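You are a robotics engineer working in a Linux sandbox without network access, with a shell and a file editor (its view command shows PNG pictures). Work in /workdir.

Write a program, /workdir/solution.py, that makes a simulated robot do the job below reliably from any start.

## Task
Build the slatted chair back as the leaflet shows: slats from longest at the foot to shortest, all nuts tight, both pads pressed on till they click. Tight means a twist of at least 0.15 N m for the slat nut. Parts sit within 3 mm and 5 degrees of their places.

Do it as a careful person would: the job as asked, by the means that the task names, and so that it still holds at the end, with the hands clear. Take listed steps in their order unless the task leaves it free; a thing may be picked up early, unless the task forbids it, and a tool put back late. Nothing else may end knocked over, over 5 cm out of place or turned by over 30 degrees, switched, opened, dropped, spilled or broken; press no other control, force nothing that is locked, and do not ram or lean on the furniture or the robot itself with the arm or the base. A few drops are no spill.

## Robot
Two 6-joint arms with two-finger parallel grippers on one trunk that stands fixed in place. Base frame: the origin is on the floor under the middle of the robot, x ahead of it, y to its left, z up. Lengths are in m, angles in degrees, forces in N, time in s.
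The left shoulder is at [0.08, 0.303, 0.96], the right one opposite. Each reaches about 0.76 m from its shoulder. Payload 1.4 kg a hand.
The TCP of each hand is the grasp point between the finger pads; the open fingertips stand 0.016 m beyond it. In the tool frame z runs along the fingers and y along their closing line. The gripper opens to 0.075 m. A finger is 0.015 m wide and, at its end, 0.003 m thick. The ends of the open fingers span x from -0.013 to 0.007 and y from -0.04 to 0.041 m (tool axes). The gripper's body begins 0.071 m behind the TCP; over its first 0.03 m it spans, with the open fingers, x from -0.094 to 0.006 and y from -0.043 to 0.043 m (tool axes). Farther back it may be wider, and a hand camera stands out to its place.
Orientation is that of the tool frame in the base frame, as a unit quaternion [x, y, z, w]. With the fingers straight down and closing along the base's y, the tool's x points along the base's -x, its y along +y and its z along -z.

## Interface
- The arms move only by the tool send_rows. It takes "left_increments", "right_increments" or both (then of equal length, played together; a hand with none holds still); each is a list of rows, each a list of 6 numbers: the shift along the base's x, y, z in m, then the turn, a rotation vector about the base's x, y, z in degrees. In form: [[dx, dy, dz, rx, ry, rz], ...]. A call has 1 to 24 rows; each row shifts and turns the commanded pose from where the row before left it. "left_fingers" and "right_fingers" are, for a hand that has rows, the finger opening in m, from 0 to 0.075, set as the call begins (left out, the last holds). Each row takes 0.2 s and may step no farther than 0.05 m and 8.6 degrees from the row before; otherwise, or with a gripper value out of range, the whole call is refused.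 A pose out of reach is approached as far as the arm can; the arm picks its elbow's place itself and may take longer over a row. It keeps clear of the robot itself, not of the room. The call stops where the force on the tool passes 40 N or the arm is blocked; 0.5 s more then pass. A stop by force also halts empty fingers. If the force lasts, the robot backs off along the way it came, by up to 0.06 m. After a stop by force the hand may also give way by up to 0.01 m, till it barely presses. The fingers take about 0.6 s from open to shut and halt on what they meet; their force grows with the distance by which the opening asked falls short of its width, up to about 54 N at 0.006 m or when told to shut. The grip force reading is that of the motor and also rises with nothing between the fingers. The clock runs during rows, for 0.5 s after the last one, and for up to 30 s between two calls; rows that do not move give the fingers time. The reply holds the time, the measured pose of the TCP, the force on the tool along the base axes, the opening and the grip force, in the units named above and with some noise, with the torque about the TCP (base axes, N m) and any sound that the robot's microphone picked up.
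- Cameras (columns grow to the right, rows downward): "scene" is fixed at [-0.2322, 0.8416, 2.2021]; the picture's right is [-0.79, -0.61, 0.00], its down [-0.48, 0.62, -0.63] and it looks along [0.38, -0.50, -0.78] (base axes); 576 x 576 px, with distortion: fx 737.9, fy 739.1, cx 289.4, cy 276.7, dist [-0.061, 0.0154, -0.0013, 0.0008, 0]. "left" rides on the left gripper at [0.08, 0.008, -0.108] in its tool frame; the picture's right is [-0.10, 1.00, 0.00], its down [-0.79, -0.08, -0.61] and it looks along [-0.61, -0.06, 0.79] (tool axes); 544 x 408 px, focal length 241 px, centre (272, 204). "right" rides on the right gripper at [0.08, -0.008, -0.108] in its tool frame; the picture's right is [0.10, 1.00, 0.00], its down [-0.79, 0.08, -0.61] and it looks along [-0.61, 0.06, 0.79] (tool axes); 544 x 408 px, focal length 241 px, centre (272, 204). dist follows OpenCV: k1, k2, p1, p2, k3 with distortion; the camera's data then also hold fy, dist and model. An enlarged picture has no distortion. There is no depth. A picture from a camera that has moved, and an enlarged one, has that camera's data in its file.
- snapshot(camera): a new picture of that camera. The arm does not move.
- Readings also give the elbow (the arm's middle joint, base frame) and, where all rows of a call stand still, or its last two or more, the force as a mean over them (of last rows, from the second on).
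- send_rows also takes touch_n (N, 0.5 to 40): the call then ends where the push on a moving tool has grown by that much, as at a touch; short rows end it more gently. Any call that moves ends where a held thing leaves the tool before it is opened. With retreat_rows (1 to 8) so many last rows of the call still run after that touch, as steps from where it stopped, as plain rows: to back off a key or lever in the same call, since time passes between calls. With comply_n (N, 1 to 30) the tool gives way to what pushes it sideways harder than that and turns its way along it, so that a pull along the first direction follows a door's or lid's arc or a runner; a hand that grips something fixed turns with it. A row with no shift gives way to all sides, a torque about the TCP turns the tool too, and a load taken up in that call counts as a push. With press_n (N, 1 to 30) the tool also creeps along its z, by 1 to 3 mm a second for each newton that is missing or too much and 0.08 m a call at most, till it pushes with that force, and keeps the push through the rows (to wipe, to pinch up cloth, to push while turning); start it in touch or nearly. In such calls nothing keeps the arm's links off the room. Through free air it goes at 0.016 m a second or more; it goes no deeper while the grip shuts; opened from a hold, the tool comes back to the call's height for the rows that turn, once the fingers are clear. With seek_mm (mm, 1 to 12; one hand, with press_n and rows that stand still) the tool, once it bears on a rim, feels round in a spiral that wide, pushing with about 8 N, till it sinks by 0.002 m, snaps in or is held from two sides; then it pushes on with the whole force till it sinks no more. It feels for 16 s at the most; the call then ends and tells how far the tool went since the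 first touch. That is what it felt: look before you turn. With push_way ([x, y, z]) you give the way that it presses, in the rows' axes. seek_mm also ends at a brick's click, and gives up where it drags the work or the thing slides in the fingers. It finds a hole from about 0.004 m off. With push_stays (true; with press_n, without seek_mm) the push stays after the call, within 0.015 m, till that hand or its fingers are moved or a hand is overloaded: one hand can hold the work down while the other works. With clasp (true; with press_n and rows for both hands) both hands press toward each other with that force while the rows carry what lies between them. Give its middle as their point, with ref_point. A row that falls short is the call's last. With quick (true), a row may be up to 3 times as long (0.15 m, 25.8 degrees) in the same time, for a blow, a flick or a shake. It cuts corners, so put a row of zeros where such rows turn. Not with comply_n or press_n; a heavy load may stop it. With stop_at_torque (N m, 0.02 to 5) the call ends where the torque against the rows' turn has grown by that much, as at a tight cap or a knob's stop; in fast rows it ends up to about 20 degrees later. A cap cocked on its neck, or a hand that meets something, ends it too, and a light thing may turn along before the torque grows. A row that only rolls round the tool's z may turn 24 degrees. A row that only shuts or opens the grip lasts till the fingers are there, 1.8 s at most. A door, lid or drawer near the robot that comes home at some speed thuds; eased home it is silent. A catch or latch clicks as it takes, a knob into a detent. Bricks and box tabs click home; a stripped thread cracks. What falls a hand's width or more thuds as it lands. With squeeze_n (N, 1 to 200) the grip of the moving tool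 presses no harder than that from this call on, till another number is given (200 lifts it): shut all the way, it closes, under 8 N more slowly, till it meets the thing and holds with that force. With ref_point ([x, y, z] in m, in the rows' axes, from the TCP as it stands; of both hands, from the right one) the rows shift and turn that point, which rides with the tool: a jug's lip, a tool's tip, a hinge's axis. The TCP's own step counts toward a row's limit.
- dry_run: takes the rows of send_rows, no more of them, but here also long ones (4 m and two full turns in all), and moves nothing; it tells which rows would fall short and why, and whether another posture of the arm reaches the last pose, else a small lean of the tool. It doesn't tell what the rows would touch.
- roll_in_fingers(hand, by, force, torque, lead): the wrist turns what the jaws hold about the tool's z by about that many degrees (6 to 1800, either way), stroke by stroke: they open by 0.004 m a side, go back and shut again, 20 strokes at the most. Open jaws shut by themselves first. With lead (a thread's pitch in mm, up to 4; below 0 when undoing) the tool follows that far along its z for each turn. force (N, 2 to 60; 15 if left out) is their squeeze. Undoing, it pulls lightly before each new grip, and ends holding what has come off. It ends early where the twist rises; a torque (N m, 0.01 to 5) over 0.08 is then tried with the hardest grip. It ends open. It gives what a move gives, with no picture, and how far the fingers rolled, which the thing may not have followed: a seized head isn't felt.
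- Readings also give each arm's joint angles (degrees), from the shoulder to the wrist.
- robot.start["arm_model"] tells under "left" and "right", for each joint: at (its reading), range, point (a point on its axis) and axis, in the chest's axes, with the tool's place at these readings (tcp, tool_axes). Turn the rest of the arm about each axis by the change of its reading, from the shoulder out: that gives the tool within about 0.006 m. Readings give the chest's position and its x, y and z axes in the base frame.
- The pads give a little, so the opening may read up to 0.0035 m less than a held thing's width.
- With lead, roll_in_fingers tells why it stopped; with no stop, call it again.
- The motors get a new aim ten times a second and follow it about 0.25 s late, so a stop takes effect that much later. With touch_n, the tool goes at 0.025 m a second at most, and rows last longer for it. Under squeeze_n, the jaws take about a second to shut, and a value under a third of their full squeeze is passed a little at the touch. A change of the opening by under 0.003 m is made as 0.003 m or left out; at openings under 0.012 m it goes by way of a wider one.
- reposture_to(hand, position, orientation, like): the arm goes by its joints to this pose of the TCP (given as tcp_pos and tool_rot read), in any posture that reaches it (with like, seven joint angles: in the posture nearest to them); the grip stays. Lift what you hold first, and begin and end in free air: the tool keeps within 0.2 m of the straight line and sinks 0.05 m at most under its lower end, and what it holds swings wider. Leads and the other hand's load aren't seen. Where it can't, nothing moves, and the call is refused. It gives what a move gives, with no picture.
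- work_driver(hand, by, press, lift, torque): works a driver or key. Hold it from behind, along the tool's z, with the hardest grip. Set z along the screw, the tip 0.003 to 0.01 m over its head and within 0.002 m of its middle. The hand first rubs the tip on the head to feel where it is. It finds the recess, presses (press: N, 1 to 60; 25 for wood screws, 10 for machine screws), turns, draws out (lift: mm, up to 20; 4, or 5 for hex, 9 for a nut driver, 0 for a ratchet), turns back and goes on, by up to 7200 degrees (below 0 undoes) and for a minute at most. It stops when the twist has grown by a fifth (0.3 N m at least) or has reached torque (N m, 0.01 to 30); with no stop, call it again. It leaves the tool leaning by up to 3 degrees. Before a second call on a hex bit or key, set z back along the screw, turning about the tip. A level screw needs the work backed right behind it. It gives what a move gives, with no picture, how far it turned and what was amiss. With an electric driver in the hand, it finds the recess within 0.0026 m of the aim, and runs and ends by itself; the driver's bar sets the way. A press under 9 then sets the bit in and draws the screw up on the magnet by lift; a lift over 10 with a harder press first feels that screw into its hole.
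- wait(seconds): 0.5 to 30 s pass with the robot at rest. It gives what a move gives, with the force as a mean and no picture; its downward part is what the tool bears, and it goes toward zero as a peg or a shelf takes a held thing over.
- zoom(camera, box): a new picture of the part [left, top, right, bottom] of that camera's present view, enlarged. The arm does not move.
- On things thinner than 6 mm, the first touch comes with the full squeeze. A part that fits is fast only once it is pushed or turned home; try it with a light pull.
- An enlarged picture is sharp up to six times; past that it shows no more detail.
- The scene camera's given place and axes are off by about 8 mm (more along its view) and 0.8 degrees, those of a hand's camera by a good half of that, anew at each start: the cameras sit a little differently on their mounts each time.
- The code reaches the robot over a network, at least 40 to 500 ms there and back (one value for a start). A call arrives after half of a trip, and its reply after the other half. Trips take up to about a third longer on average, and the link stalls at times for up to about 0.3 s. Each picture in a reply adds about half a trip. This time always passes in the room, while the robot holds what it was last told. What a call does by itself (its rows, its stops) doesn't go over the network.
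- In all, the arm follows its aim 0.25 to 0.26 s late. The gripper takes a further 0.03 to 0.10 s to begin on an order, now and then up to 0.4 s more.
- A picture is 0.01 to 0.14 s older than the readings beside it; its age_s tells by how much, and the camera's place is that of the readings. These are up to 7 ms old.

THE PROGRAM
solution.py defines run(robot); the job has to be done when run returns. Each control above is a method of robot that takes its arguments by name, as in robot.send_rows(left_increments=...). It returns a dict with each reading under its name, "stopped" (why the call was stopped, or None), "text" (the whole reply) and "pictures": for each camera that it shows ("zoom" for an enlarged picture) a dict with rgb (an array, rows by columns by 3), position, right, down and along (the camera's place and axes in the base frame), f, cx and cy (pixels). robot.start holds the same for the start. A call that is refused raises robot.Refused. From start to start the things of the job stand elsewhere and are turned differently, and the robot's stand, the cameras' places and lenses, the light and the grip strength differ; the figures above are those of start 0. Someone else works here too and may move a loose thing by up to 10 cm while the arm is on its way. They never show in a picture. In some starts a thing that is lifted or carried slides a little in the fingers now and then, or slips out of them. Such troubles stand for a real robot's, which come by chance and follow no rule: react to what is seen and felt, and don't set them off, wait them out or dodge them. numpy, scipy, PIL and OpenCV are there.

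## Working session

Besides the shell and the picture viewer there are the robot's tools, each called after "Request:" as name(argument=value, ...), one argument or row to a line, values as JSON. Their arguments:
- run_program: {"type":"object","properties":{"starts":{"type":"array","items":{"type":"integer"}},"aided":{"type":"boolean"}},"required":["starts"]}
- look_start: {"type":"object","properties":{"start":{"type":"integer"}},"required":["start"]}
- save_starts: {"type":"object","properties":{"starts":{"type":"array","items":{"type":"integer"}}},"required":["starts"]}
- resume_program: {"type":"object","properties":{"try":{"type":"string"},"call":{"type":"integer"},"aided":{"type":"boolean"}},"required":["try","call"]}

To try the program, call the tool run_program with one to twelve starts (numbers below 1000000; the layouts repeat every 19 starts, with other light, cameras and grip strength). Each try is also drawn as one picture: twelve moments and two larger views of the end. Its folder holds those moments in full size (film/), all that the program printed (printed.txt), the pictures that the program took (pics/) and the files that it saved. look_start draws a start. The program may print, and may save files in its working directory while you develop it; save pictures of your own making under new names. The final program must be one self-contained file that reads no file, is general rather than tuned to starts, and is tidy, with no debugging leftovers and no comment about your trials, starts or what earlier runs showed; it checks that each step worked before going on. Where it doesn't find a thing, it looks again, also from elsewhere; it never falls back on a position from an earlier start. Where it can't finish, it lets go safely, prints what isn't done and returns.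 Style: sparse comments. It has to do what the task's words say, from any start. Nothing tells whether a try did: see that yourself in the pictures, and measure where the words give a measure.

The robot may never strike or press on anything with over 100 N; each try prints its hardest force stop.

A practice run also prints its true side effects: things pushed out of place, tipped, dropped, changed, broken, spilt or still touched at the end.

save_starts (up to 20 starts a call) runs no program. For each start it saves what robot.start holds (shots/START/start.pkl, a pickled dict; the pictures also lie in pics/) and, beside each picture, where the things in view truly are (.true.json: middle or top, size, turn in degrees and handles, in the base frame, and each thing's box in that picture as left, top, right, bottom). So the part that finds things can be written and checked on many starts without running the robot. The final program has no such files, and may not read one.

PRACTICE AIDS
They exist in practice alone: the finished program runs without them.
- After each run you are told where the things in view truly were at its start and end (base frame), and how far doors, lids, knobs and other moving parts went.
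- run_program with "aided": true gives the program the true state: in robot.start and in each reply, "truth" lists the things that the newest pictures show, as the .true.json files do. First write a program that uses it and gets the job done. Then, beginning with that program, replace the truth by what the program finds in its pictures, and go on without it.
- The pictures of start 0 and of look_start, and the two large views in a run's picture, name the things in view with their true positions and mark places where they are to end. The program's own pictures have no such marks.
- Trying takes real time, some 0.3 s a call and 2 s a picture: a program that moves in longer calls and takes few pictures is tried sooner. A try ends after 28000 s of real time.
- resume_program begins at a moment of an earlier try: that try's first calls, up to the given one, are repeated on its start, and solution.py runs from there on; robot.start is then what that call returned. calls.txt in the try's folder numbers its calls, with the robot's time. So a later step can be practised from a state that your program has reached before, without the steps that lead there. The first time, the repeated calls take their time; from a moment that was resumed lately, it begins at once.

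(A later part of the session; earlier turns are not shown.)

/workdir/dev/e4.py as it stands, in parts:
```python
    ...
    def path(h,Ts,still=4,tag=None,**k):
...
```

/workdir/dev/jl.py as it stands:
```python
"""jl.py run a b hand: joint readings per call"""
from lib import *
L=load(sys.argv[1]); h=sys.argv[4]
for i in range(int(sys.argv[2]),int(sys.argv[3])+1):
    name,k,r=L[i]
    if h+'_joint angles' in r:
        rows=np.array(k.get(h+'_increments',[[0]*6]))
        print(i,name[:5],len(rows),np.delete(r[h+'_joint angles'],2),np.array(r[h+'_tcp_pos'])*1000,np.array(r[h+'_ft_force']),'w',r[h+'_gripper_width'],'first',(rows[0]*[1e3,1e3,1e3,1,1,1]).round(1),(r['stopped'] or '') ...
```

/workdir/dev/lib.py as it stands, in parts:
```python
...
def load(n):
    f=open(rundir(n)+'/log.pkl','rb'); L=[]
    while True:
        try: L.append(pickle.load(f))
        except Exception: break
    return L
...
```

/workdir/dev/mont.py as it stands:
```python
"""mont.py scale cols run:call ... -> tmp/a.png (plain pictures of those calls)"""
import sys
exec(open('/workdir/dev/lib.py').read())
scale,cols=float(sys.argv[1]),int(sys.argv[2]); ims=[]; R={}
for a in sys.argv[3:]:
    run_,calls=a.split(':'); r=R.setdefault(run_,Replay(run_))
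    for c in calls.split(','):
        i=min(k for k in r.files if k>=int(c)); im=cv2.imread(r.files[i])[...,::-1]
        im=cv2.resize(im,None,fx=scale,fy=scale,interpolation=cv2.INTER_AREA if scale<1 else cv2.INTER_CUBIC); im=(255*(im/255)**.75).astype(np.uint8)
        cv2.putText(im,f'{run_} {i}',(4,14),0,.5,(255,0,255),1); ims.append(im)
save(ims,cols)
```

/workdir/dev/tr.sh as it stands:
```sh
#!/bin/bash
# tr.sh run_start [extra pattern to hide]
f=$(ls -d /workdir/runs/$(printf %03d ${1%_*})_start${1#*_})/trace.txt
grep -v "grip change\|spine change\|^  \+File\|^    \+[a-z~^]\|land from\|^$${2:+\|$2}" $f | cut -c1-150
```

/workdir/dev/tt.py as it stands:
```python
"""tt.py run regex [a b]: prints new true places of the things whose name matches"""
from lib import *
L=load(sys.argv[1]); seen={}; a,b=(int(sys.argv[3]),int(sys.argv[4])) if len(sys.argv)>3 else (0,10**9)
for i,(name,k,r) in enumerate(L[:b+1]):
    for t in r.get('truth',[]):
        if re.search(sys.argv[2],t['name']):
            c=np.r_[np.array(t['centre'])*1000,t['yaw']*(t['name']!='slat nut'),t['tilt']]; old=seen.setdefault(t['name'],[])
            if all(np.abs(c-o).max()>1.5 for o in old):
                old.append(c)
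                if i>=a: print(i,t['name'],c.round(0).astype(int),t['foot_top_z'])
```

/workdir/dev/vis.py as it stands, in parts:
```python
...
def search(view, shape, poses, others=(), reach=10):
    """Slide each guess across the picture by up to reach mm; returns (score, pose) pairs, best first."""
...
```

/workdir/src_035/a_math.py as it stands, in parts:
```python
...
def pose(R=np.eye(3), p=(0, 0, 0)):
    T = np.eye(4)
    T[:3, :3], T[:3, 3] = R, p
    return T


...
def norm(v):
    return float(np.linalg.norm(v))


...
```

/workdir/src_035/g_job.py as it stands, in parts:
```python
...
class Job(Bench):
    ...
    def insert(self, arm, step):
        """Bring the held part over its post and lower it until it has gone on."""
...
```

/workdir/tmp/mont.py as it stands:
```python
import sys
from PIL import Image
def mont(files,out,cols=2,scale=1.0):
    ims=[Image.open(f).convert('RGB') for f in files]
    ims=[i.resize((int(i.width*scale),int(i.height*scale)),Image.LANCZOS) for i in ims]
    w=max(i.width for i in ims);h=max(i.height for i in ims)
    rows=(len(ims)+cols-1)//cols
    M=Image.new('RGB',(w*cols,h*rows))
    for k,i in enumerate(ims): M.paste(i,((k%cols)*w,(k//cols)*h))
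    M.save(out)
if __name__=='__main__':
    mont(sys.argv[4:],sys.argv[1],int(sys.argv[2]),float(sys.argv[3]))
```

```bash
cd /workdir && python3 dev/mont.py 1 2 35_3:426,439,442,485; python3 - <<'E'
import sys; sys.path.insert(0,'dev')
from lib import *
L=load('35_3')
for i in (430,431): print(L[i][1].keys(), L[i][2]['text'][:700])
E
```

```text
dict_keys(['left_increments', 'squeeze_n', 'left_fingers']) time: 722.4
left_tcp_pos: [0.4646, 0.3039, 0.7709]
left_tool_rot: [-0.022, 0.992, -0.012, 0.122]
left_ft_force: [0.7, -0.2, 4.2]
left_mean force: [0.28, -0.15, 3.03]
left_torque: [0.09, 0.15, -0.02]
left_gripper_width: 0.0394
left_gripper_force: 51.0
left_joint angles: [-1.2, 39.1, 0.0, 101.2, 25.7, 88.7, 1.4]
left_elbow: [0.2472, 0.3039, 1.1649]
right_tcp_pos: [0.214, -0.5793, 0.8748]
right_tool_rot: [0.416, 0.909, -0.001, -0.006]
right_ft_force: [-0.1, -0.7, 0.4]
right_mean force: [0.26, -0.04, -0.13]
right_torque: [-0.01, 0.0, -0.01]
right_gripper_width: 0.075
right_gripper_force: 0.0
right_joint angles: [-59.4, 24.0, 0.0, 99.8, 56.7, 90.5, -10.2]
right_elbow: [0.125, -0.4101, 1.201]
left
dict_keys(['left_increments']) time: 724.2
left_tcp_pos: [0.4646, 0.3035, 0.8255]
left_tool_rot: [-0.021, 0.992, -0.012, 0.127]
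left_ft_force: [-0.9, -0.9, -0.8]
left_mean force: [-0.24, -0.29, -1.19]
left_torque: [0.02, -0.01, 0.0]
left_gripper_width: 0.0
left_gripper_force: 16.9
left_joint angles: [-1.2, 32.5, 0.0, 98.1, 34.9, 88.6, 1.4]
left_elbow: [0.222, 0.303, 1.1828]
right_tcp_pos: [0.214, -0.5793, 0.8748]
right_tool_rot: [0.416, 0.909, -0.001, -0.006]
right_ft_force: [0.4, -0.8, 0.5]
right_mean force: [0.13, -0.45, -0.22]
right_torque: [0.01, 0.01, 0.01]
right_gripper_width: 0.075
right_gripper_force: 0.1
right_joint angles: [-59.4, 24.0, 0.0, 99.8, 56.7, 90.5, -10.2]
right_elbow: [0.125, -0.4101, 1.201]
left join
```

View /workdir/tmp/a.png

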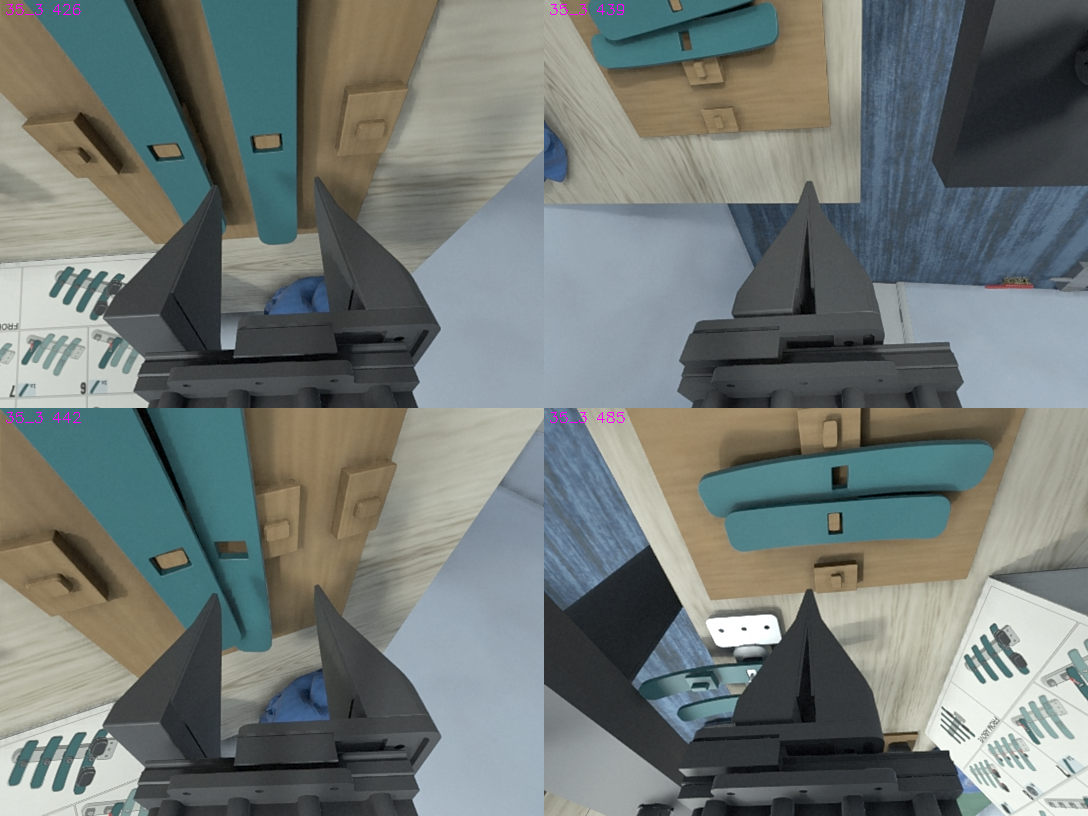

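```bash
cd /workdir && for r in 031 033 035; do for d in runs/${r}_*; do echo -n "$(basename $d): "; grep -h "slipped" $d/trace.txt | grep TROUBLE | awk '{printf "%s:%s %s; ", $1,$8,$9}'; echo; done; done; dev/tr.sh 35_7 'sight:\|pushed\|landed\|twist' | grep -n "=====\|TROUBLE" | awk '{$1="";print}' | uniq -c -f2 | head -70
```

```text
031_start10: 
031_start11: 
031_start13: 
031_start15: 
031_start16: 
031_start17: 
031_start18: 
031_start2: 
031_start3: 
031_start4: 1680:pad slipped; 
031_start5: 
031_start9: 
033_start10: 
033_start11: 
033_start13: 
033_start15: 
033_start16: 
033_start17: 
033_start18: 
033_start2: 
033_start3: 
033_start4: 
033_start5: 
033_start9: 
035_start0: 
035_start1: 
035_start12: 
035_start14: 
035_start16: 
035_start2: 
035_start24: 
035_start3: 335:extra long; 431:medium slat; 
035_start37: 
035_start6: 
035_start7: 
035_start8: 
      1  57 149.9 ===== buffer 1
      1  90 213.5 ===== buffer 2
      1  159 324.2 ===== buffer 3
      1  193 385.2 ===== buffer 4
      1  227 450.8 ===== extra long slat
      1  262 510.4 ===== long slat
      1  296 567.1 ===== medium slat
      1  329 623.4 ===== short slat
      1  362 678.9 ===== nut 1
      1  622 1082.1 ===== nut 2
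      1  642 1118.3 TROUBLE in grasp : the fingers do not get down beside the nut
      1  645 1123.4 ===== nut 2
      1  890 1486.1 ===== nut 3
      1  910 1526.3 TROUBLE in grasp : the fingers do not get down beside the nut
      1  913 1531.2 ===== nut 3
      1  1993.6 ===== nut 4
      1  2035.6 TROUBLE in grasp : the fingers did not close on the nut
      1  2040.9 ===== nut 4
      1  2076.0 TROUBLE in grasp : the fingers did not close on the nut
      1  2081.3 ===== nut 4
      1  2120.3 TROUBLE in grasp : the fingers did not close on the nut
      1  2125.8 ===== nut 4
      1  2506.6 ===== pad 1
      1  2590.9 TROUBLE in go : the left hand does not reach
      1  2594.2 ===== pad 1
      1  2609.4 TROUBLE in put_down : there is nowhere to put the pad down
      1  2611.5 ===== pad 1
      1  2626.2 TROUBLE in put_down : there is nowhere to put the pad down
      1  2628.3 ===== pad 1
      1  2643.0 TROUBLE in put_down : there is nowhere to put the pad down
      1  2645.1 ===== pad 1
      1  2659.8 TROUBLE in put_down : there is nowhere to put the pad down
      1  2661.8 ===== pad 1
      1  2676.7 TROUBLE in put_down : there is nowhere to put the pad down
      1  2678.8 ===== pad 1
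      1  2693.4 TROUBLE in put_down : there is nowhere to put the pad down
```

```bash
cd /workdir && dev/tr.sh 35_7 'sight:\|twist' | awk '($1>=622 && $1<=662) || ($1>=1195 && $1<=1290)' | grep -v "^ *1[23].*twist" | head -70
```

```text
 622 1082.1 recognise nut 0.80 n 318 [339.51 194.17 781.44] yaw -91.7 slope 0.2 moved [-0.13  0.07  1.24 -0.05 -0.24  2.03]
 622 1082.1 sits True [ 0.53  0.04  0.43 -0.05 -0.24  2.03]
 622 1082.1 ===== nut 2
 625 1091.8 look right [ 335.37 -224.79] from [ 226.76 -271.77 1013.02] yaw -0.7 slope 13.0
 626 1091.8 recognise nut 0.80 n 320 [ 380.14 -190.5   753.25] yaw -6.9 slope 0.1 moved [ 2.14  1.5  -3.81 -0.02 -0.09 -6.86]
 626 1091.8 plan [ 380.14 -190.5   753.25] yaw -6.9 slope 0.1 cost 0.8 ('right', 'tool yaw 38 tilt 15 lean -0')
 629 1097.5 recognise nut 0.81 n 320 [ 379.   -190.51  754.13] yaw -6.3 slope 0.1 moved [-1.14 -0.01  0.88 -0.    0.04  0.59]
 629 1097.5 plan [ 379.   -190.51  754.13] yaw -6.3 slope 0.1 cost 0.8 ('right', 'tool yaw 39 tilt 15 lean -0')
 631 1103.3 pushed: miss [-0.74  1.05 10.34 -0.12  0.48  0.13] force [-2.47 -0.02  9.72]
 642 1118.3 landed    [ 2.89  0.89 10.71 -0.43 -0.09  0.03] pulses 10 [-2.94 -1.11  8.43]
 642 1118.3 TROUBLE in grasp : the fingers do not get down beside the nut
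 642 1118.3 recover
 645 1123.4 ===== nut 2
 647 1126.7 look right [ 379.   -190.51] from [ 255.71 -209.38  966.78] yaw -0.3 slope 20.8
 648 1126.7 recognise nut 0.80 n 322 [ 398.98 -139.18  758.42] yaw -0.4 slope 0.1 moved [-1.02 -1.18  1.35 -0.   -0.08 -0.41]
 648 1126.7 plan [ 398.98 -139.18  758.42] yaw -0.4 slope 0.1 cost 1.4 ('right', 'tool yaw 90 tilt 15 lean -0')
 651 1133.7 recognise nut 0.82 n 314 [ 395.57 -139.5   759.63] yaw -0.7 slope 0.2 moved [-3.41 -0.32  1.21 -0.13 -0.13 -0.31]
 651 1133.7 plan [ 395.57 -139.5   759.63] yaw -0.7 slope 0.2 cost 1.0 ('right', 'tool yaw -1 tilt 15 lean -0')
 654 1140.5 recognise nut 0.82 n 314 [ 398.38 -141.01  761.42] yaw -1.1 slope 0.1 moved [ 2.8  -1.5   1.79  0.14  0.15 -0.36]
 654 1140.5 plan [ 398.38 -141.01  761.42] yaw -1.1 slope 0.1 cost 0.9 ('right', 'tool yaw -1 tilt 15 lean 0')
 656 1146.0 pushed: miss [-0.11  0.15 -0.12  0.1  -0.13 -0.03] force [0.01 0.25 0.63]
 657 1148.1 grasp right miss [-0.14 -0.01 -0.3   0.04 -0.09  0.03] width 24.9
 660 1150.3 insert right
1217 1971.8 pushed: miss [ 0.61 -1.19  4.3   0.3  -0.27  0.08] force [0.47 0.27 1.06]
1219 1975.0 landed    [ 0.6   1.9   3.99  1.14 -0.13  0.11] pulses 1 [0.37 0.5  0.26]
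1230 1993.6 recognise nut 0.81 n 316 [328.27  32.61 781.54] yaw -89.5 slope 0.1 moved [ 0.46 -0.25  0.52  0.42 -0.02  4.57]
1230 1993.6 sits True [ 0.54 -0.24  0.42  0.42 -0.02  4.57]
1230 1993.6 ===== nut 4
1232 1999.4 look right [ 335.37 -224.79] from [ 225.82 -274.94 1018.54] yaw -1.1 slope 13.6
1233 1999.4 recognise nut 0.81 n 320 [ 380.12 -191.16  753.42] yaw 38.0 slope 0.1 moved [ 2.12  0.84 -3.65 -0.02 -0.12 38.  ]
1233 1999.4 plan [ 380.12 -191.16  753.42] yaw 38.0 slope 0.1 cost 0.1 ('right', 'tool yaw 38 tilt 0 lean -0')
1236 2004.7 recognise nut 0.80 n 314 [ 378.76 -190.97  753.55] yaw 83.5 slope 0.1 moved [-1.35  0.19  0.13 -0.05 -0.05 45.46]
1236 2004.7 plan [ 378.76 -190.97  753.55] yaw 83.5 slope 0.1 cost 0.0 ('right', 'tool yaw 38 tilt 0 lean -0')
1238 2010.4 pushed: miss [ 1.51 -0.52  5.19 -0.14 -0.26  0.  ] force [ 0.25 -0.57  3.67]
1249 2025.5 landed    [ 2.14 -0.37  5.59 -0.14 -0.39  0.  ] pulses 10 [-1.71 -0.6   2.41]
1253 2035.6 TROUBLE in grasp : the fingers did not close on the nut
1253 2035.6 recover
1256 2040.9 ===== nut 4
1258 2044.4 look right [ 378.76 -190.97] from [ 255.58 -209.76  969.64] yaw -0.0 slope 21.1
1259 2044.4 recognise nut 0.81 n 318 [ 380.43 -193.26  753.6 ] yaw 34.5 slope 0.1 moved [ 2.43  0.74 -3.47  0.07 -0.09 34.54]
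1259 2044.4 plan [ 380.43 -193.26  753.6 ] yaw 34.5 slope 0.1 cost 0.2 ('right', 'tool yaw -10 tilt 0 lean 0')
1262 2049.5 recognise nut 0.81 n 314 [ 378.77 -194.05  753.87] yaw 33.4 slope 0.2 moved [-1.65 -0.8   0.27 -0.05 -0.13 -1.09]
1262 2049.5 plan [ 378.77 -194.05  753.87] yaw 33.4 slope 0.2 cost 0.1 ('right', 'tool yaw 33 tilt 0 lean -0')
1265 2054.2 recognise nut 0.82 n 314 [ 379.35 -192.16  754.57] yaw 79.2 slope 0.2 moved [ 0.57  1.89  0.7  -0.14 -0.07 45.74]
1265 2054.2 plan [ 379.35 -192.16  754.57] yaw 79.2 slope 0.2 cost 0.5 ('right', 'tool yaw 34 tilt 0 lean -0')
1267 2059.6 pushed: miss [-0.44  1.72 11.6   0.04 -0.19  0.12] force [-0.31  0.29  7.81]
1271 2065.9 landed    [ 2.19  0.8   4.33 -0.42 -0.61  0.1 ] pulses 3 [-0.43  0.07  1.54]
1275 2076.0 TROUBLE in grasp : the fingers did not close on the nut
1275 2076.0 recover
1278 2081.3 ===== nut 4
1280 2084.8 look right [ 379.35 -192.16] from [ 255.68 -210.04  972.  ] yaw -0.0 slope 21.4
1281 2084.8 recognise nut 0.80 n 320 [ 379.73 -192.89  753.1 ] yaw 33.4 slope 0.1 moved [ 3.73  1.11 -3.96  0.05 -0.13 33.43]
1281 2084.8 plan [ 379.73 -192.89  753.1 ] yaw 33.4 slope 0.1 cost 0.1 ('right', 'tool yaw 33 tilt 0 lean 0')
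1284 2089.8 recognise nut 0.81 n 314 [ 377.58 -193.28  753.76] yaw 77.8 slope 0.2 moved [-2.15 -0.39  0.66 -0.16 -0.18 44.4 ]
1284 2089.8 plan [ 377.58 -193.28  753.76] yaw 77.8 slope 0.2 cost 0.5 ('right', 'tool yaw 33 tilt -8 lean -0')
1286 2095.5 pushed: miss [ 0.23  0.09  5.24 -0.22 -0.04 -0.1 ] force [-0.31  0.22  2.33]
```

```bash
cd /workdir && dev/tr.sh 35_7 'twist' | awk '/===== pad 1/{f=1} f' | head -40
```

```text
1567 2506.6 ===== pad 1
1569 2511.8 look right [ 335.37 -224.79] from [ 225.17 -271.33 1017.7 ] yaw -0.9 slope 13.4
1570 2511.8 recognise pad 0.85 n 134 [ 463.65 -177.86  758.77] yaw 89.2 slope 0.6 moved [-2.35 -7.86  5.7  -0.38 -0.56 74.15]
1570 2511.8 plan [ 463.65 -177.86  758.77] yaw 89.2 slope 0.6 cost 6.2 ('right', 'tool yaw 89 tilt 0 lean -1')
1573 2523.2 recognise pad 0.85 n 188 [ 467.49 -177.94  758.47] yaw 88.9 slope 0.2 moved [ 3.84 -0.08 -0.29 -0.2   0.59 -0.22]
1573 2523.2 plan [ 467.49 -177.94  758.47] yaw 88.9 slope 0.2 cost 5.8 ('right', 'tool yaw 89 tilt 0 lean -0')
1575 2532.7 pushed: miss [ 0.28  1.14  2.7  -0.26 -0.06  0.02] force [-0.44 -0.16  0.84]
1576 2534.5 landed    [ 0.16  0.94  2.94 -0.29 -0.04  0.01] pulses 0 [-1.85 -0.76  1.09]
1578 2537.9 grasp right miss [-2.14 -0.01 -2.55 -0.61  0.74  0.  ] width 50.6
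1581 2540.8 relay right [ 31.5 -43.   35.6] yaw 180.0 slope 2.2
1584 2546.3 sight: part at [-126.94 -108.68   15.78    1.93    1.99]
1586 2552.2 pushed: miss [-0.85  0.56  4.03 -0.07  0.03 -0.1 ] force [-0.25  0.05  1.73]
1588 2556.1 plan [285.37  74.67 783.46] yaw 85.4 slope 2.5 cost 0.4 ('left', 'tool yaw -95 tilt 0 lean -2')
1594 2571.4 recognise pad 0.80 n 188 [284.87  73.5  784.44] yaw 82.5 slope 0.8 moved [-0.5  -1.18  0.97  0.49 -1.67 -2.87]
1594 2571.4 plan [284.87  73.5  784.44] yaw 82.5 slope 0.8 cost 4.4 ('left', 'tool yaw -98 tilt 0 lean -1')
1596 2577.5 pushed: miss [ 2.52 -2.7   1.32 -0.16 -0.04 -0.04] force [0.53 0.12 1.04]
1598 2580.7 landed    [ 0.6  -0.77 -0.54  0.78  0.82 -0.05] pulses 1 [-1.03  1.45  0.19]
1599 2582.5 grasp left miss [ 0.59 -0.78 -0.54  0.79  0.82 -0.05] width 50.6
1602 2584.7 insert left
1605 2590.9 sight: part at [ -9.95 -27.43  13.07 -58.43 -28.15]
1605 2590.9 TROUBLE in go : the left hand does not reach
1605 2590.9 recover
1606 2594.2 ===== pad 1
1608 2594.2 put down left slope 26
1610 2600.0 look left [350. 320.] from [258.08 331.63 916.2 ] yaw 1.2 slope 22.1
1612 2604.1 look left [350. 500.] from [233.22 496.72 963.46] yaw 1.0 slope 21.0
1614 2609.4 look left [350. 140.] from [230.98 163.85 962.68] yaw -0.3 slope 19.2
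1614 2609.4 TROUBLE in put_down : there is nowhere to put the pad down
1614 2609.4 recover
1615 2611.5 ===== pad 1
1617 2611.5 put down left slope 26
1619 2616.9 look left [350. 320.] from [259.51 332.22 911.92] yaw 1.1 slope 21.2
1621 2621.0 look left [350. 500.] from [233.9  498.49 962.6 ] yaw 1.4 slope 21.1
1623 2626.2 look left [350. 140.] from [231.48 163.57 964.65] yaw 0.0 slope 19.4
1623 2626.2 TROUBLE in put_down : there is nowhere to put the pad down
1623 2626.2 recover
1624 2628.3 ===== pad 1
1626 2628.3 put down left slope 25
1628 2633.7 look left [350. 320.] from [259.88 331.65 916.14] yaw 1.2 slope 21.3
1630 2637.8 look left [350. 500.] from [233.78 496.68 963.71] yaw 1.2 slope 21.4
```

```bash
cd /workdir && python3 dev/tt.py 35_7 'nut' 355 1300 2>&1| cut -c1-100 | awk '$5<-100 || $6<-100' | head -20;  python3 dev/tt.py 35_7 'pad' 1560 1620 2>&1| cut -c1-100; dev/tr.sh 35_7 | awk '$1>=362 && $1<=385' ; python3 dev/mont.py .8 3 35_7:628,629,1235,1600,1603,1611
```

```text
373 slat nut [ 428 -260  817    0    1] [0.81, 0.825]
658 slat nut [ 422 -134  811    0    0] [0.804, 0.818]
925 slat nut [ 424 -326  813    0    0] [0.806, 0.821]
1252 slat nut [ 406 -187  756    0    0] [0.749, 0.763]
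1300 slat nut [ 404 -187  756    0    0] [0.749, 0.763]
1578 lumbar pad [ 493 -169  764    1    0] [0.749, 0.778]
1579 lumbar pad [ 493 -169  815    1    0] [0.801, 0.83]
1582 lumbar pad [311  83 825  -2   2] [0.809, 0.84]
1585 lumbar pad [309  80 803  -3   2] [0.787, 0.819]
1586 lumbar pad [309  81 792  -3   2] [0.776, 0.808]
1589 lumbar pad [308  76 792  -6   3] [0.776, 0.808]
1600 lumbar pad [309  75 819  -6   3] [0.803, 0.835]
1603 lumbar pad [422 167 807  85   6] [0.788, 0.826]
1609 lumbar pad [287 332 892  92  17] [0.865, 0.918]
1611 lumbar pad [258 496 939  92  16] [0.913, 0.965]
1613 lumbar pad [262 167 938  92  15] [0.913, 0.963]
1618 lumbar pad [288 333 887  92  16] [0.861, 0.913]
1620 lumbar pad [259 498 938  92  16] [0.912, 0.964]
 362  678.9 recognise short slat 0.82 n 174 [325.75 -45.63 773.05] yaw -4.5 slope 0.2 moved [ 0.06  0.25  0.11  0.11 -0.57  0.03]
 362  678.9 sits True [ 0.09  0.25  0.06  0.11 -0.57  0.03]
 362  678.9 ===== nut 1
 365  689.7 look right [ 335.37 -224.79] from [ 225.08 -271.81 1016.23] yaw -0.7 slope 13.2
 366  689.7 recognise nut 0.77 n 320 [ 396.39 -268.4   759.23] yaw 0.5 slope 0.1 moved [-1.61 -0.4   2.17  0.01 -0.08  0.45]
 366  689.7 plan [ 396.39 -268.4   759.23] yaw 0.5 slope 0.1 cost 2.7 ('right', 'tool yaw 0 tilt 27 lean 0')
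 369  699.6 recognise nut 0.81 n 310 [ 395.31 -268.56  761.55] yaw -0.6 slope 0.1 moved [-1.08 -0.15  2.32 -0.11  0.12 -1.1 ]
 369  699.6 plan [ 395.31 -268.56  761.55] yaw -0.6 slope 0.1 cost 2.7 ('right', 'tool yaw -1 tilt 27 lean -0')
 371  705.5 pushed: miss [0.48 1.62 1.21 0.08 0.18 0.08] force [0.28 0.13 1.02]
 372  707.5 grasp right miss [ 0.68  1.48  0.66  0.08 -0.21  0.06] width 24.9
 375  709.8 insert right
 378  716.1 sight: part at [ 3.4  -1.71 19.87  0.41  0.08]
 381  723.2 pushed: miss [-1.82 -3.15 -3.8  -0.54  0.36 -0.08] force [1.08 0.67 2.85]
 383  723.2 sight: part at [-0.99 -3.59 -0.18 -0.01  0.36]
 385  728.4 pushed: miss [ 0.97  2.02  5.69  0.7  -0.47  0.15] force [-0.09 -0.43  0.53]
```

View /workdir/tmp/a.png

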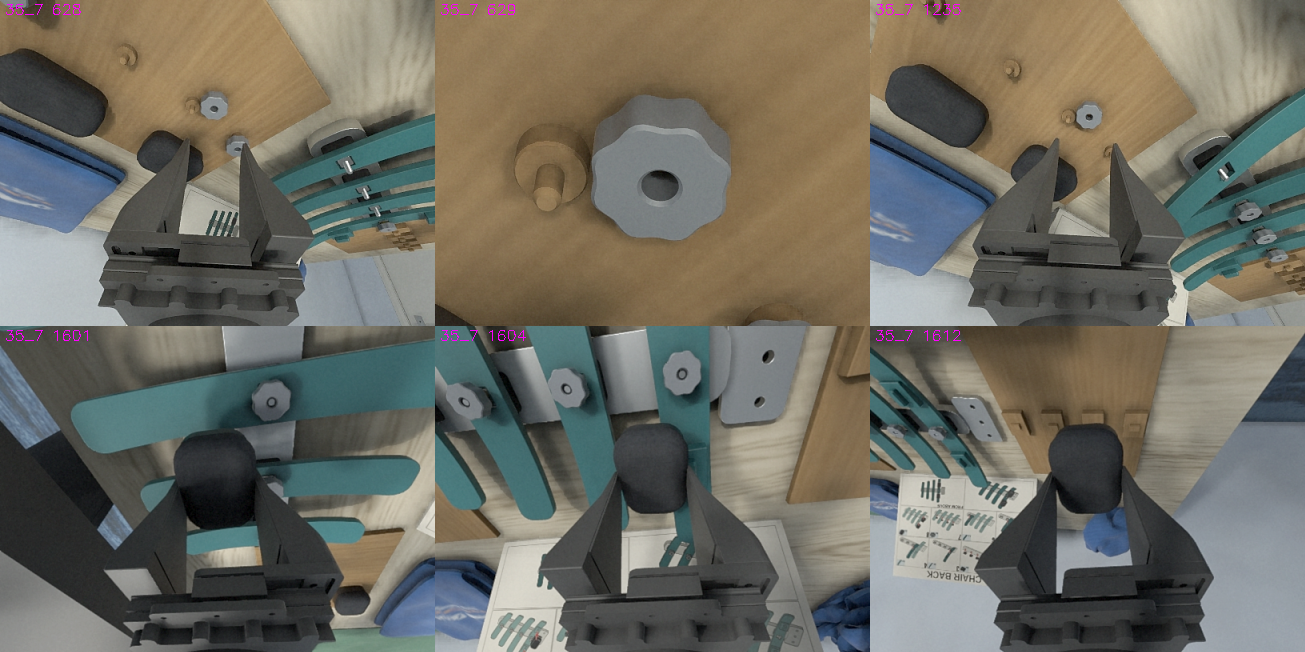

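```bash
cd /workdir && python3 dev/jl.py 35_7 1595 1607 left | cut -c1-190; grep -A12 "^1599" runs/035_start7/trace.txt | cut -c1-150; time python3 dev/rp.py 35_7 1601,1602,1604,1605 1 2 2>&1 | tail -3
```

```text
1595 send_ 5 [ 48.8  28.5 106.8  43.1  90.1 -47.9] [307.4  67.3 819.2] [ 1.4 -0.9 -0.2] w 0.0671 first [ 5.2 -0.9  6.5 -0.6 -2.1 -0.2] 
1596 send_ 7 [ 48.9  30.6 108.7  38.4  90.3 -47.6] [308.2  66.2 799.2] [0.5 0.2 1.3] w 0.0671 first [ -1.3   0.9 -10.7   1.4   1.4   1.2] 
1597 send_ 2 [ 48.9  30.6 108.4  39.5  90.2 -47.7] [306.5  68.  800.9] [-0.8  1.   0.3] w 0.0671 first [-6.7  0.2  8.5  0.1  2.9 -0.3] 
1598 send_ 5 [ 48.9  31.4 108.1  39.6  90.2 -47.7] [306.   68.3 797.3] [-1.6  1.7 -0.2] w 0.0671 first [-3.3  3.7 -3.2  1.2  1.1 -0. ] 
1599 send_ 2 [ 48.9  31.4 108.1  39.6  90.2 -47.7] [306.1  68.4 797.3] [-0.9  1.7  0.2] w 0.0506 first [0. 0. 0. 0. 0. 0.] 
1600 send_ 7 [ 48.8  28.5 105.3  45.5  90.3 -47.8] [307.4  68.  825.2] [-0.2 -0.7 -1.2] w 0.0506 first [ 4.9 -5.6 11.4 -1.3 -1.1 -0. ] 
1603 send_ 21 [18.1 40.5 85.2 53.9 88.8 13.9] [421.1 167.3 826.1] [-4.4 -3.8  0.5] w 0.0506 first [ -0.5   4.6 -10.1   2.    0.8   0.7] 
1606 send_ 1 [18.1 40.5 85.1 53.9 88.8 13.9] [421.5 167.4 826.1] [-4.2 -3.5  0.5] w 0.0506 first [0. 0. 0. 0. 0. 0.] 
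1599 2582.5 grasp left miss [ 0.59 -0.78 -0.54  0.79  0.82 -0.05] width 50.6
1602 2584.7 grip change [-0.32 -0.31  0.26  1.24 -0.68 -0.85] score 0.81
1602 2584.7 insert left
1605 2590.9 grip change [ -6.25   3.38   1.43 -24.71 -39.65   0.28] score 0.65
1605 2590.9 spine change [ 3.47  3.87 -1.36  0.68 -0.12 -0.02] score 0.82 n 126
1605 2590.9 sight: part at [ -9.95 -27.43  13.07 -58.43 -28.15]
1605 2590.9 TROUBLE in go : the left hand does not reach
1605 2590.9 recover
1606 2594.2 ===== pad 1
1608 2594.2 grip change [-0.19 -0.16  0.27  0.27 -0.38  0.79] score 0.68
1608 2594.2 put down left slope 26
1610 2600.0 look left [350. 320.] from [258.08 331.63 916.2 ] yaw 1.2 slope 22.1
1612 2604.1 look left [350. 500.] from [233.22 496.72 963.46] yaw 1.0 slope 21.0
Trying again: the fingers did not close on the nut.
Trying again: the left hand does not reach.
log ends
real	1m48.973s
user	1m52.010s
sys	0m0.705s
```

View /workdir/tmp/a.png

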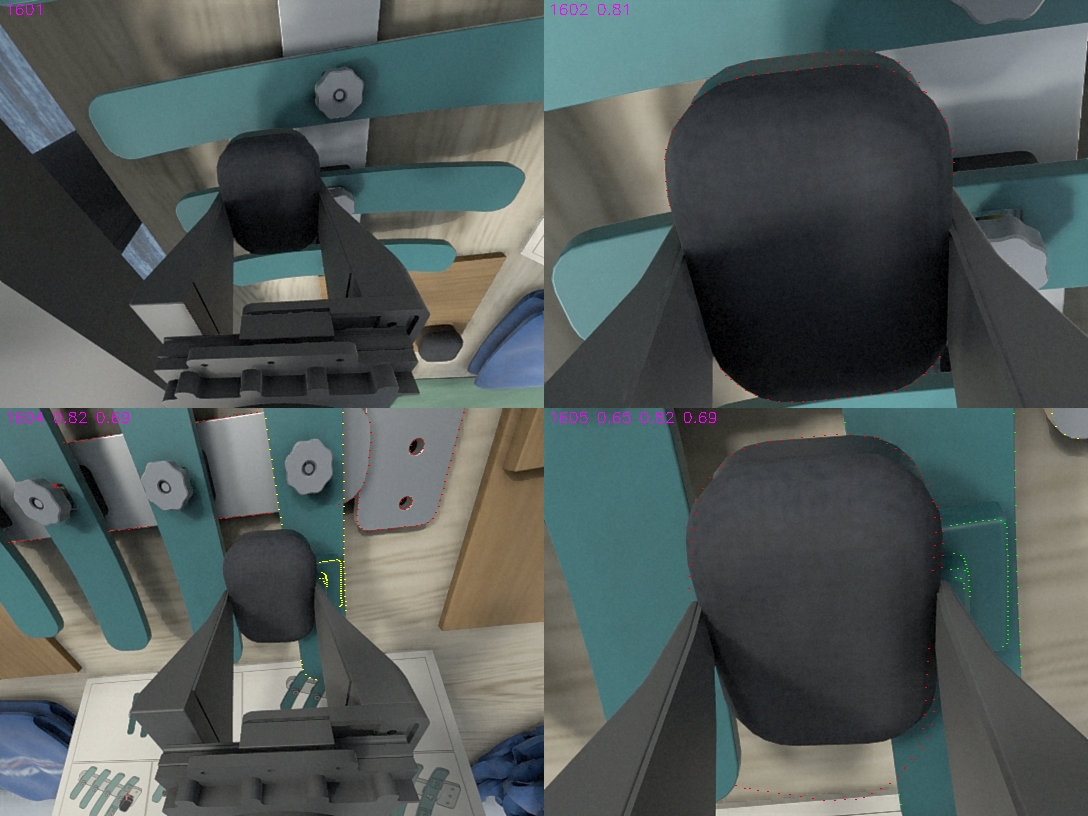

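```bash
cd /workdir && cat > dev/slides.py <<'E'
"""sudden changes of a held part's true place relative to the read TCP"""
from lib import *
for d in sorted(glob.glob('/workdir/runs/03[1-9]_*')+glob.glob('/workdir/runs/0[4-9]?_*')):
    run=os.path.basename(d).replace('start',''); 
    if len(sys.argv)>1 and not run.startswith('0'+sys.argv[1]): continue
    try: L=load(run)
    except Exception: continue
    prev={}; out=[]
    for i,(n,k,r) in enumerate(L):
        if 'left_tcp_pos' not in r: continue
        for h in('left','right'):
            if r[h+'_gripper_force']<12 or r[h+'_gripper_width']<.02: prev.pop(h,None); continue
            T=pose(Rotation.from_quat(r[h+'_tool_rot']).as_matrix(),r[h+'_tcp_pos'])
            c=[(norm(np.array(t['centre'])-T[:3,3]),t) for t in r.get('truth',[]) if t['name'].split()[-1] in('slat','nut','pad','buffer')]
            if not c: continue
            dist,t=min(c,key=lambda e:e[0])
            if dist>.06: continue
            z=(t['centre'][2]-T[2,3])*1000
            if h in prev and prev[h][0]==t['name'] and z-prev[h][1]<-5.5: out.append(f"{i}:{t['name'].split()[-1]} {z-prev[h][1]:.0f} (f {r[h+'_ft_force'][2]:.0f})")
            prev[h]=t['name'],z
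    if out: print(run,'; '.join(out)[:260])
E
python3 dev/slides.py
```

```text
031_11 93:buffer -8 (f -1); 147:buffer -7 (f -1)
031_3 463:slat -10 (f -1)
031_4 1616:pad -9 (f -1); 1628:pad -7 (f -2)
031_9 118:buffer -6 (f 0)
033_11 109:buffer -7 (f -0); 159:buffer -7 (f -0); 372:slat -6 (f -1); 407:slat -8 (f -0); 453:nut -6 (f -1); 873:nut -6 (f 2); 882:nut -7 (f 2); 909:nut -6 (f 1); 961:nut -6 (f 0); 975:nut -6 (f 1); 983:nut -6 (f 0); 989:nut -7 (f 0); 997:nut -6 (f 2); 1005:nut -6 (
033_13 358:slat -9 (f -2); 485:nut -6 (f 0); 1237:pad -6 (f -1)
033_18 337:slat -6 (f -1)
033_3 331:slat -11 (f -1)
033_4 962:pad -7 (f -1)
033_9 394:nut -8 (f -0); 691:nut -7 (f 0); 1268:pad -6 (f -0); 1379:pad -9 (f 0)
035_0 284:slat -8 (f -1)
035_1 403:slat -10 (f -1); 1571:pad -8 (f -1)
035_14 94:buffer -6 (f -0); 451:nut -6 (f -0)
035_16 1714:pad -8 (f -1)
035_2 286:buffer -6 (f -0)
035_37 263:slat -6 (f -2)
035_7 1603:pad -13 (f 0)
```

```bash
cd /workdir && cat > dev/slides.py <<'E'
"""large grip changes in the traces, but for the first look after a grasp"""
import glob,re,sys,os
for d in sorted(glob.glob(f'/workdir/runs/0{sys.argv[1]}_*')):
    out=[]; first=True; prev=''
    for l in open(d+'/trace.txt'):
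        if '=====' in l: step=l.split('=====')[1].strip()
        if ' grasp ' in l: first=True
        if 'pushed' in l or 'insert' in l or 'landed' in l or 'relay' in l: prev=l.split()[2]
        m=re.search(r'^ *(\d+).*grip change \[(.*)\] score (.*)',l)
        if m:
            v=[float(x) for x in m[2].split()]
            if not first and prev in('insert','relay') and (max(map(abs,v[:3]))>2.5 or max(map(abs,v[3:5]))>5): out.append(f"{m[1]} {step} {[round(x) for x in v]} {m[3]}")
            first=False
    if out: print(os.path.basename(d),'; '.join(out)[:300])
E
python3 dev/slides.py '3[135]'
```

```text
031_start16 1191 pad 1 [-3, 0, 4, 0, -11, 0] 0.69; 1254 pad 1 [1, 0, 0, 0, -6, 0] 0.70; 1259 pad 1 [-1, 0, 0, 0, 6, 0] 0.75; 1276 pad 1 [0, 0, 2, 0, -8, 0] 0.70; 1281 pad 1 [1, 0, -3, 0, 9, 0] 0.77
031_start3 465 medium slat [2, 0, 5, -1, 0, 0] 0.82
031_start4 1621 pad 1 [2, 0, 5, 0, 3, 0] 0.69; 1633 pad 1 [2, 0, 3, 0, 1, 0] 0.68; 1678 pad 1 [-8, 0, -8, -1, -37, 0] 0.71
031_start5 840 pad 1 [-2, 0, 2, -1, -7, -1] 0.72; 844 pad 1 [2, 0, -2, 1, 7, 1] 0.83; 850 pad 1 [-1, 0, 2, 0, -6, 0] 0.71; 854 pad 1 [1, 0, -2, 0, 6, 0] 0.83; 860 pad 1 [-2, 0, 2, -1, -7, 0] 0.72; 864 pad 1 [2, 0, -2, 1, 7, 0] 0.83; 870 pad 1 [-2, 0, 2, -1, -7, 0] 0.73; 874 pad 1 [2, 0, -2, 1, 7, 0] 0.83; 880 
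031_start9 1001 pad 1 [-5, 0, 5, 0, -14, 0] 0.76
033_start11 338 long slat [0, 0, 6, 0, -1, 0] 0.83; 374 medium slat [-1, 0, 5, 0, 0, 0] 0.83; 409 short slat [1, 0, 5, 0, -1, 0] 0.83; 1291 pad 1 [-3, 0, 5, 0, -11, 1] 0.68
033_start13 1239 pad 2 [-3, 0, 3, 1, -10, -1] 0.71
033_start16 406 medium slat [0, 0, 3, 0, 0, 0] 0.83; 1315 pad 1 [-3, 0, 0, 2, 3, 2] 0.80
033_start3 333 medium slat [1, 0, 8, 0, -2, 0] 0.82
033_start4 273 long slat [0, 0, 3, 0, 0, 0] 0.83; 964 pad 2 [0, 0, 4, 1, -2, 0] 0.83
035_start0 286 long slat [0, 0, 6, 0, -1, 0] 0.83
035_start1 405 short slat [1, 0, 3, 0, 0, 0] 0.82; 1573 pad 2 [-1, 0, 3, 0, -2, -1] 0.85
035_start14 96 buffer 1 [1, 0, 3, 0, -3, 0] 0.80; 340 long slat [0, 0, 5, 0, -1, 0] 0.83; 377 medium slat [0, 0, 4, 0, -1, 0] 0.83; 748 nut 2 [-1, 0, 0, 0, -5, -2] 0.81; 1535 pad 1 [-1, 0, 4, 1, -4, 0] 0.85
035_start16 1589 pad 1 [-1, 0, 6, -1, -2, -1] 0.85; 1716 pad 2 [1, 1, 6, -2, -2, 0] 0.83
035_start37 265 extra long slat [0, 0, 4, 0, 0, 0] 0.78
035_start7 74 buffer 1 [0, 0, 3, -1, -5, 0] 0.83; 244 extra long slat [0, 0, 6, 0, -1, 0] 0.75; 1605 pad 1 [-6, 3, 1, -25, -40, 0] 0.65; 1653 pad 1 [1, -1, -3, -1, -1, 1] 0.63
```

```bash
cd /workdir && for s in 1 2 8 14 16 24 37; do echo "== $s"; grep -B2 TROUBLE runs/035_start$s/trace.txt | grep -v "change\|^--" | cut -c1-170 | head -24; done
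```

```text
== 1
1586 2220.0 sight: part at [-0.09  2.    5.17  1.23  1.79]
1586 2220.0 TROUBLE in insert : the pad does not go on
1604 2238.0 sight: part at [-0.91  2.3   5.17  0.9   2.3 ]
1604 2238.0 TROUBLE in insert : the pad does not go on
== 2
 100  228.7 sight: part at [-0.65 -2.81 34.26  3.78  0.29]
 100  228.7 TROUBLE in go : the right hand does not reach
 245  401.8 sight: part at [-1.44  0.13 -0.92  0.06  0.32]
 245  401.8 TROUBLE in insert : the buffer does not go on
 782 1115.2 twist left by 150/156 w 23.6 from [ 0.2 -0.2  1.2] T 7 3 2 4 3 4 3 9 34 [ 0. -0.  6.] [(0.764, -90.0), (0.783, -41.0)]
 783 1115.2    ! ["left hand out of reach, approached as far as the arm can: row 1 (row 1: the arm can't take that pose from this"]
 783 1117.0 TROUBLE in go : the left arm was stopped on its way
 878 1255.2 pushed: miss [ 0.01  0.61  0.06 -0.05 -0.17  0.34] force [ 0.33 -0.04  0.82]
 879 1257.6 TROUBLE in tighten : the fingers did not close on the nut
 893 1281.5 recognise nut none at [333.44  68.52 785.36] yaw -91.8 slope 0.4 best 0.52
 893 1281.5 sits False [ 0.54 -0.07  6.41  0.07 -0.31 -0.88]
 893 1281.5 TROUBLE in mount : the nut does not sit on its seat
1823 2679.6 plan [ 607.46 -211.22  756.11] yaw 115.1 slope 0.3 cost 8.4 ('right', 'tool yaw 115 tilt -8 lean -6')
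1824 2679.6    ! ["right hand out of reach, approached as far as the arm can: row 1 (row 1: the arm can't take that pose from thi"]
1824 2682.6 TROUBLE in go : the right arm was stopped on its way
== 8
== 14
  96  218.4 sight: part at [ 3.51 -4.35 33.05  0.23 -5.93]
  96  218.4 TROUBLE in go : the right hand does not reach
 693  977.9 twist left by 159/164 w 23.6 from [-0.2  0.6 -0. ] T 3 1 2 4 4 2 2 4 27 29 50 [ 2. -1.  4.] [(0.764, -88.0), (0.783, -44.0)]
 694  977.9    ! ["left hand out of reach, approached as far as the arm can: row 1 (row 1: the arm can't take that pose from this"]
 694  979.7 TROUBLE in go : the left arm was stopped on its way
 748 1058.1 sight: part at [-6.37  1.92 20.15  3.95  6.14]
 748 1058.1 TROUBLE in go : the right hand does not reach
== 16
 468  836.6 pushed: miss [ 0.46  0.9   0.86  0.06  0.12 -0.12] force [0.06 0.13 0.93]
 469  839.2 TROUBLE in tighten : the fingers did not close on the nut
 482  861.0 recognise nut none at [337.12 160.36 788.01] yaw -91.1 slope 0.4 best 0.44
 482  861.0 sits False [ 0.68  0.09  6.55  0.22 -0.14 43.02]
 482  861.0 TROUBLE in mount : the nut does not sit on its seat
 740 1216.0 twist left by 150/156 w 23.5 from [-0.4  0.4 -0.4] T 4 3 5 2 -1 8 3 13 31 [ 2. -2.  6.] [(0.764, -92.0), (0.783, -132.0)]
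 741 1216.0    ! ["left hand out of reach, approached as far as the arm can: row 1 (row 1: the arm can't take that pose from this"]
 741 1218.0 TROUBLE in go : the left arm was stopped on its way
1518 2290.6 twist left by 97/100 w 24.8 from [-0.5  1.  -0.6] T 4 7 4 5 9 30 35 [-4.  4.  0.] [(0.764, -95.0), (0.783, 43.0)]
1519 2290.6    ! ["left hand out of reach, approached as far as the arm can: row 1 (row 1: the arm can't take that pose from this"]
1519 2292.2 TROUBLE in go : the left arm was stopped on its way
== 24
   6   12.2 look left [410.   0.] from [325.68  49.2  905.18] yaw 1.1 slope 20.5
  30   67.4    ! ["left hand out of reach, approached as far as the arm can: row 10 (row 10: the arm would meet the robot's body;"]
  30   70.8 TROUBLE in go : the left arm was stopped on its way
1686 2336.0 sight: part at [3.74 7.24 4.03 2.2  0.38]
1686 2336.0 TROUBLE in insert : the pad does not go on
== 37
```

```bash
cd /workdir && cat dev/stuck.py | head -30; python3 dev/stuck.py 35 | cut -c1-200 | head -40
```

```text
"""stuck.py runs: per kind, tries per insertion and the heights seen when stuck"""
import sys,glob,re,collections
import numpy as np
np.set_printoptions(precision=1,suppress=True,linewidth=200)
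def v(l): return np.array(re.search(r'\[(.*?)\]',l)[1].split(),float)
R=collections.defaultdict(list); N=collections.defaultdict(list)
for run in sys.argv[1:]:
  for d in sorted(glob.glob(f'/workdir/runs/{int(run):03d}_*')):
    L=[l for l in open(d+'/trace.txt')]; kind=None; tries=None
    for i,l in enumerate(L):
        if '=====' in l: kind=l.split('===== ')[1].strip(); kind='slat' if 'slat' in kind else kind.split()[0]
        if ' insert ' in l and 'TROUBLE' not in l: tries=[0]; N[kind].append(tries)
        if 'landed' in l and i+1<len(L) and 'pushed' in L[i+1] and tries is not None:
            s=next((x for x in L[i+2:i+6] if 'sight:' in x),None); tries[0]+=1
            if s and v(s)[2]>-3.3: R[kind].append((v(l)[2]-.8,v(L[i+1])[2]-9,v(s)[2],np.hypot(*v(s)[:2])))
for k in N:
    A=np.array(R[k]).reshape(-1,4); print(k,'tries',np.bincount([t[0] for t in N[k]]),'stuck: landed/motor/sight/lateral median',np.median(A,0),'sd',A.std(0),'motor-sight',np.percentile(A[:,1]-A[:,2],[10,25,50,75,90]) if len(A) else '')
buffer tries [ 2 31 11  4  0  1  0  0  1  0  1] stuck: landed/motor/sight/lateral median [-1.2 -1.2 -1.1  0.8] sd [1.  0.6 0.7 0.9] motor-sight [-0.4 -0.2 -0.1 -0.   0.1]
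slat tries [ 0 44  1  1] stuck: landed/motor/sight/lateral median [0.5 0.2 0.9 1.7] sd [0.7 0.3 0.7 0.1] motor-sight [-0.7 -0.5 -0.2  0.3  0.6]
nut tries [ 2 36  6  3  0  0  0  1] stuck: landed/motor/sight/lateral median [ 0.6 -1.  -0.6  1.8] sd [3.1 3.7 3.6 1.6] motor-sight [-0.8 -0.6 -0.1  0.3  0.9]
pad tries [1 5 5 1 1 2 1 1 0 1] stuck: landed/motor/sight/lateral median [1.8 1.4 3.9 1.9] sd [2.1 1.4 1.8 2.1] motor-sight [-3.4 -3.1 -2.  -1.1 -0.4]
```

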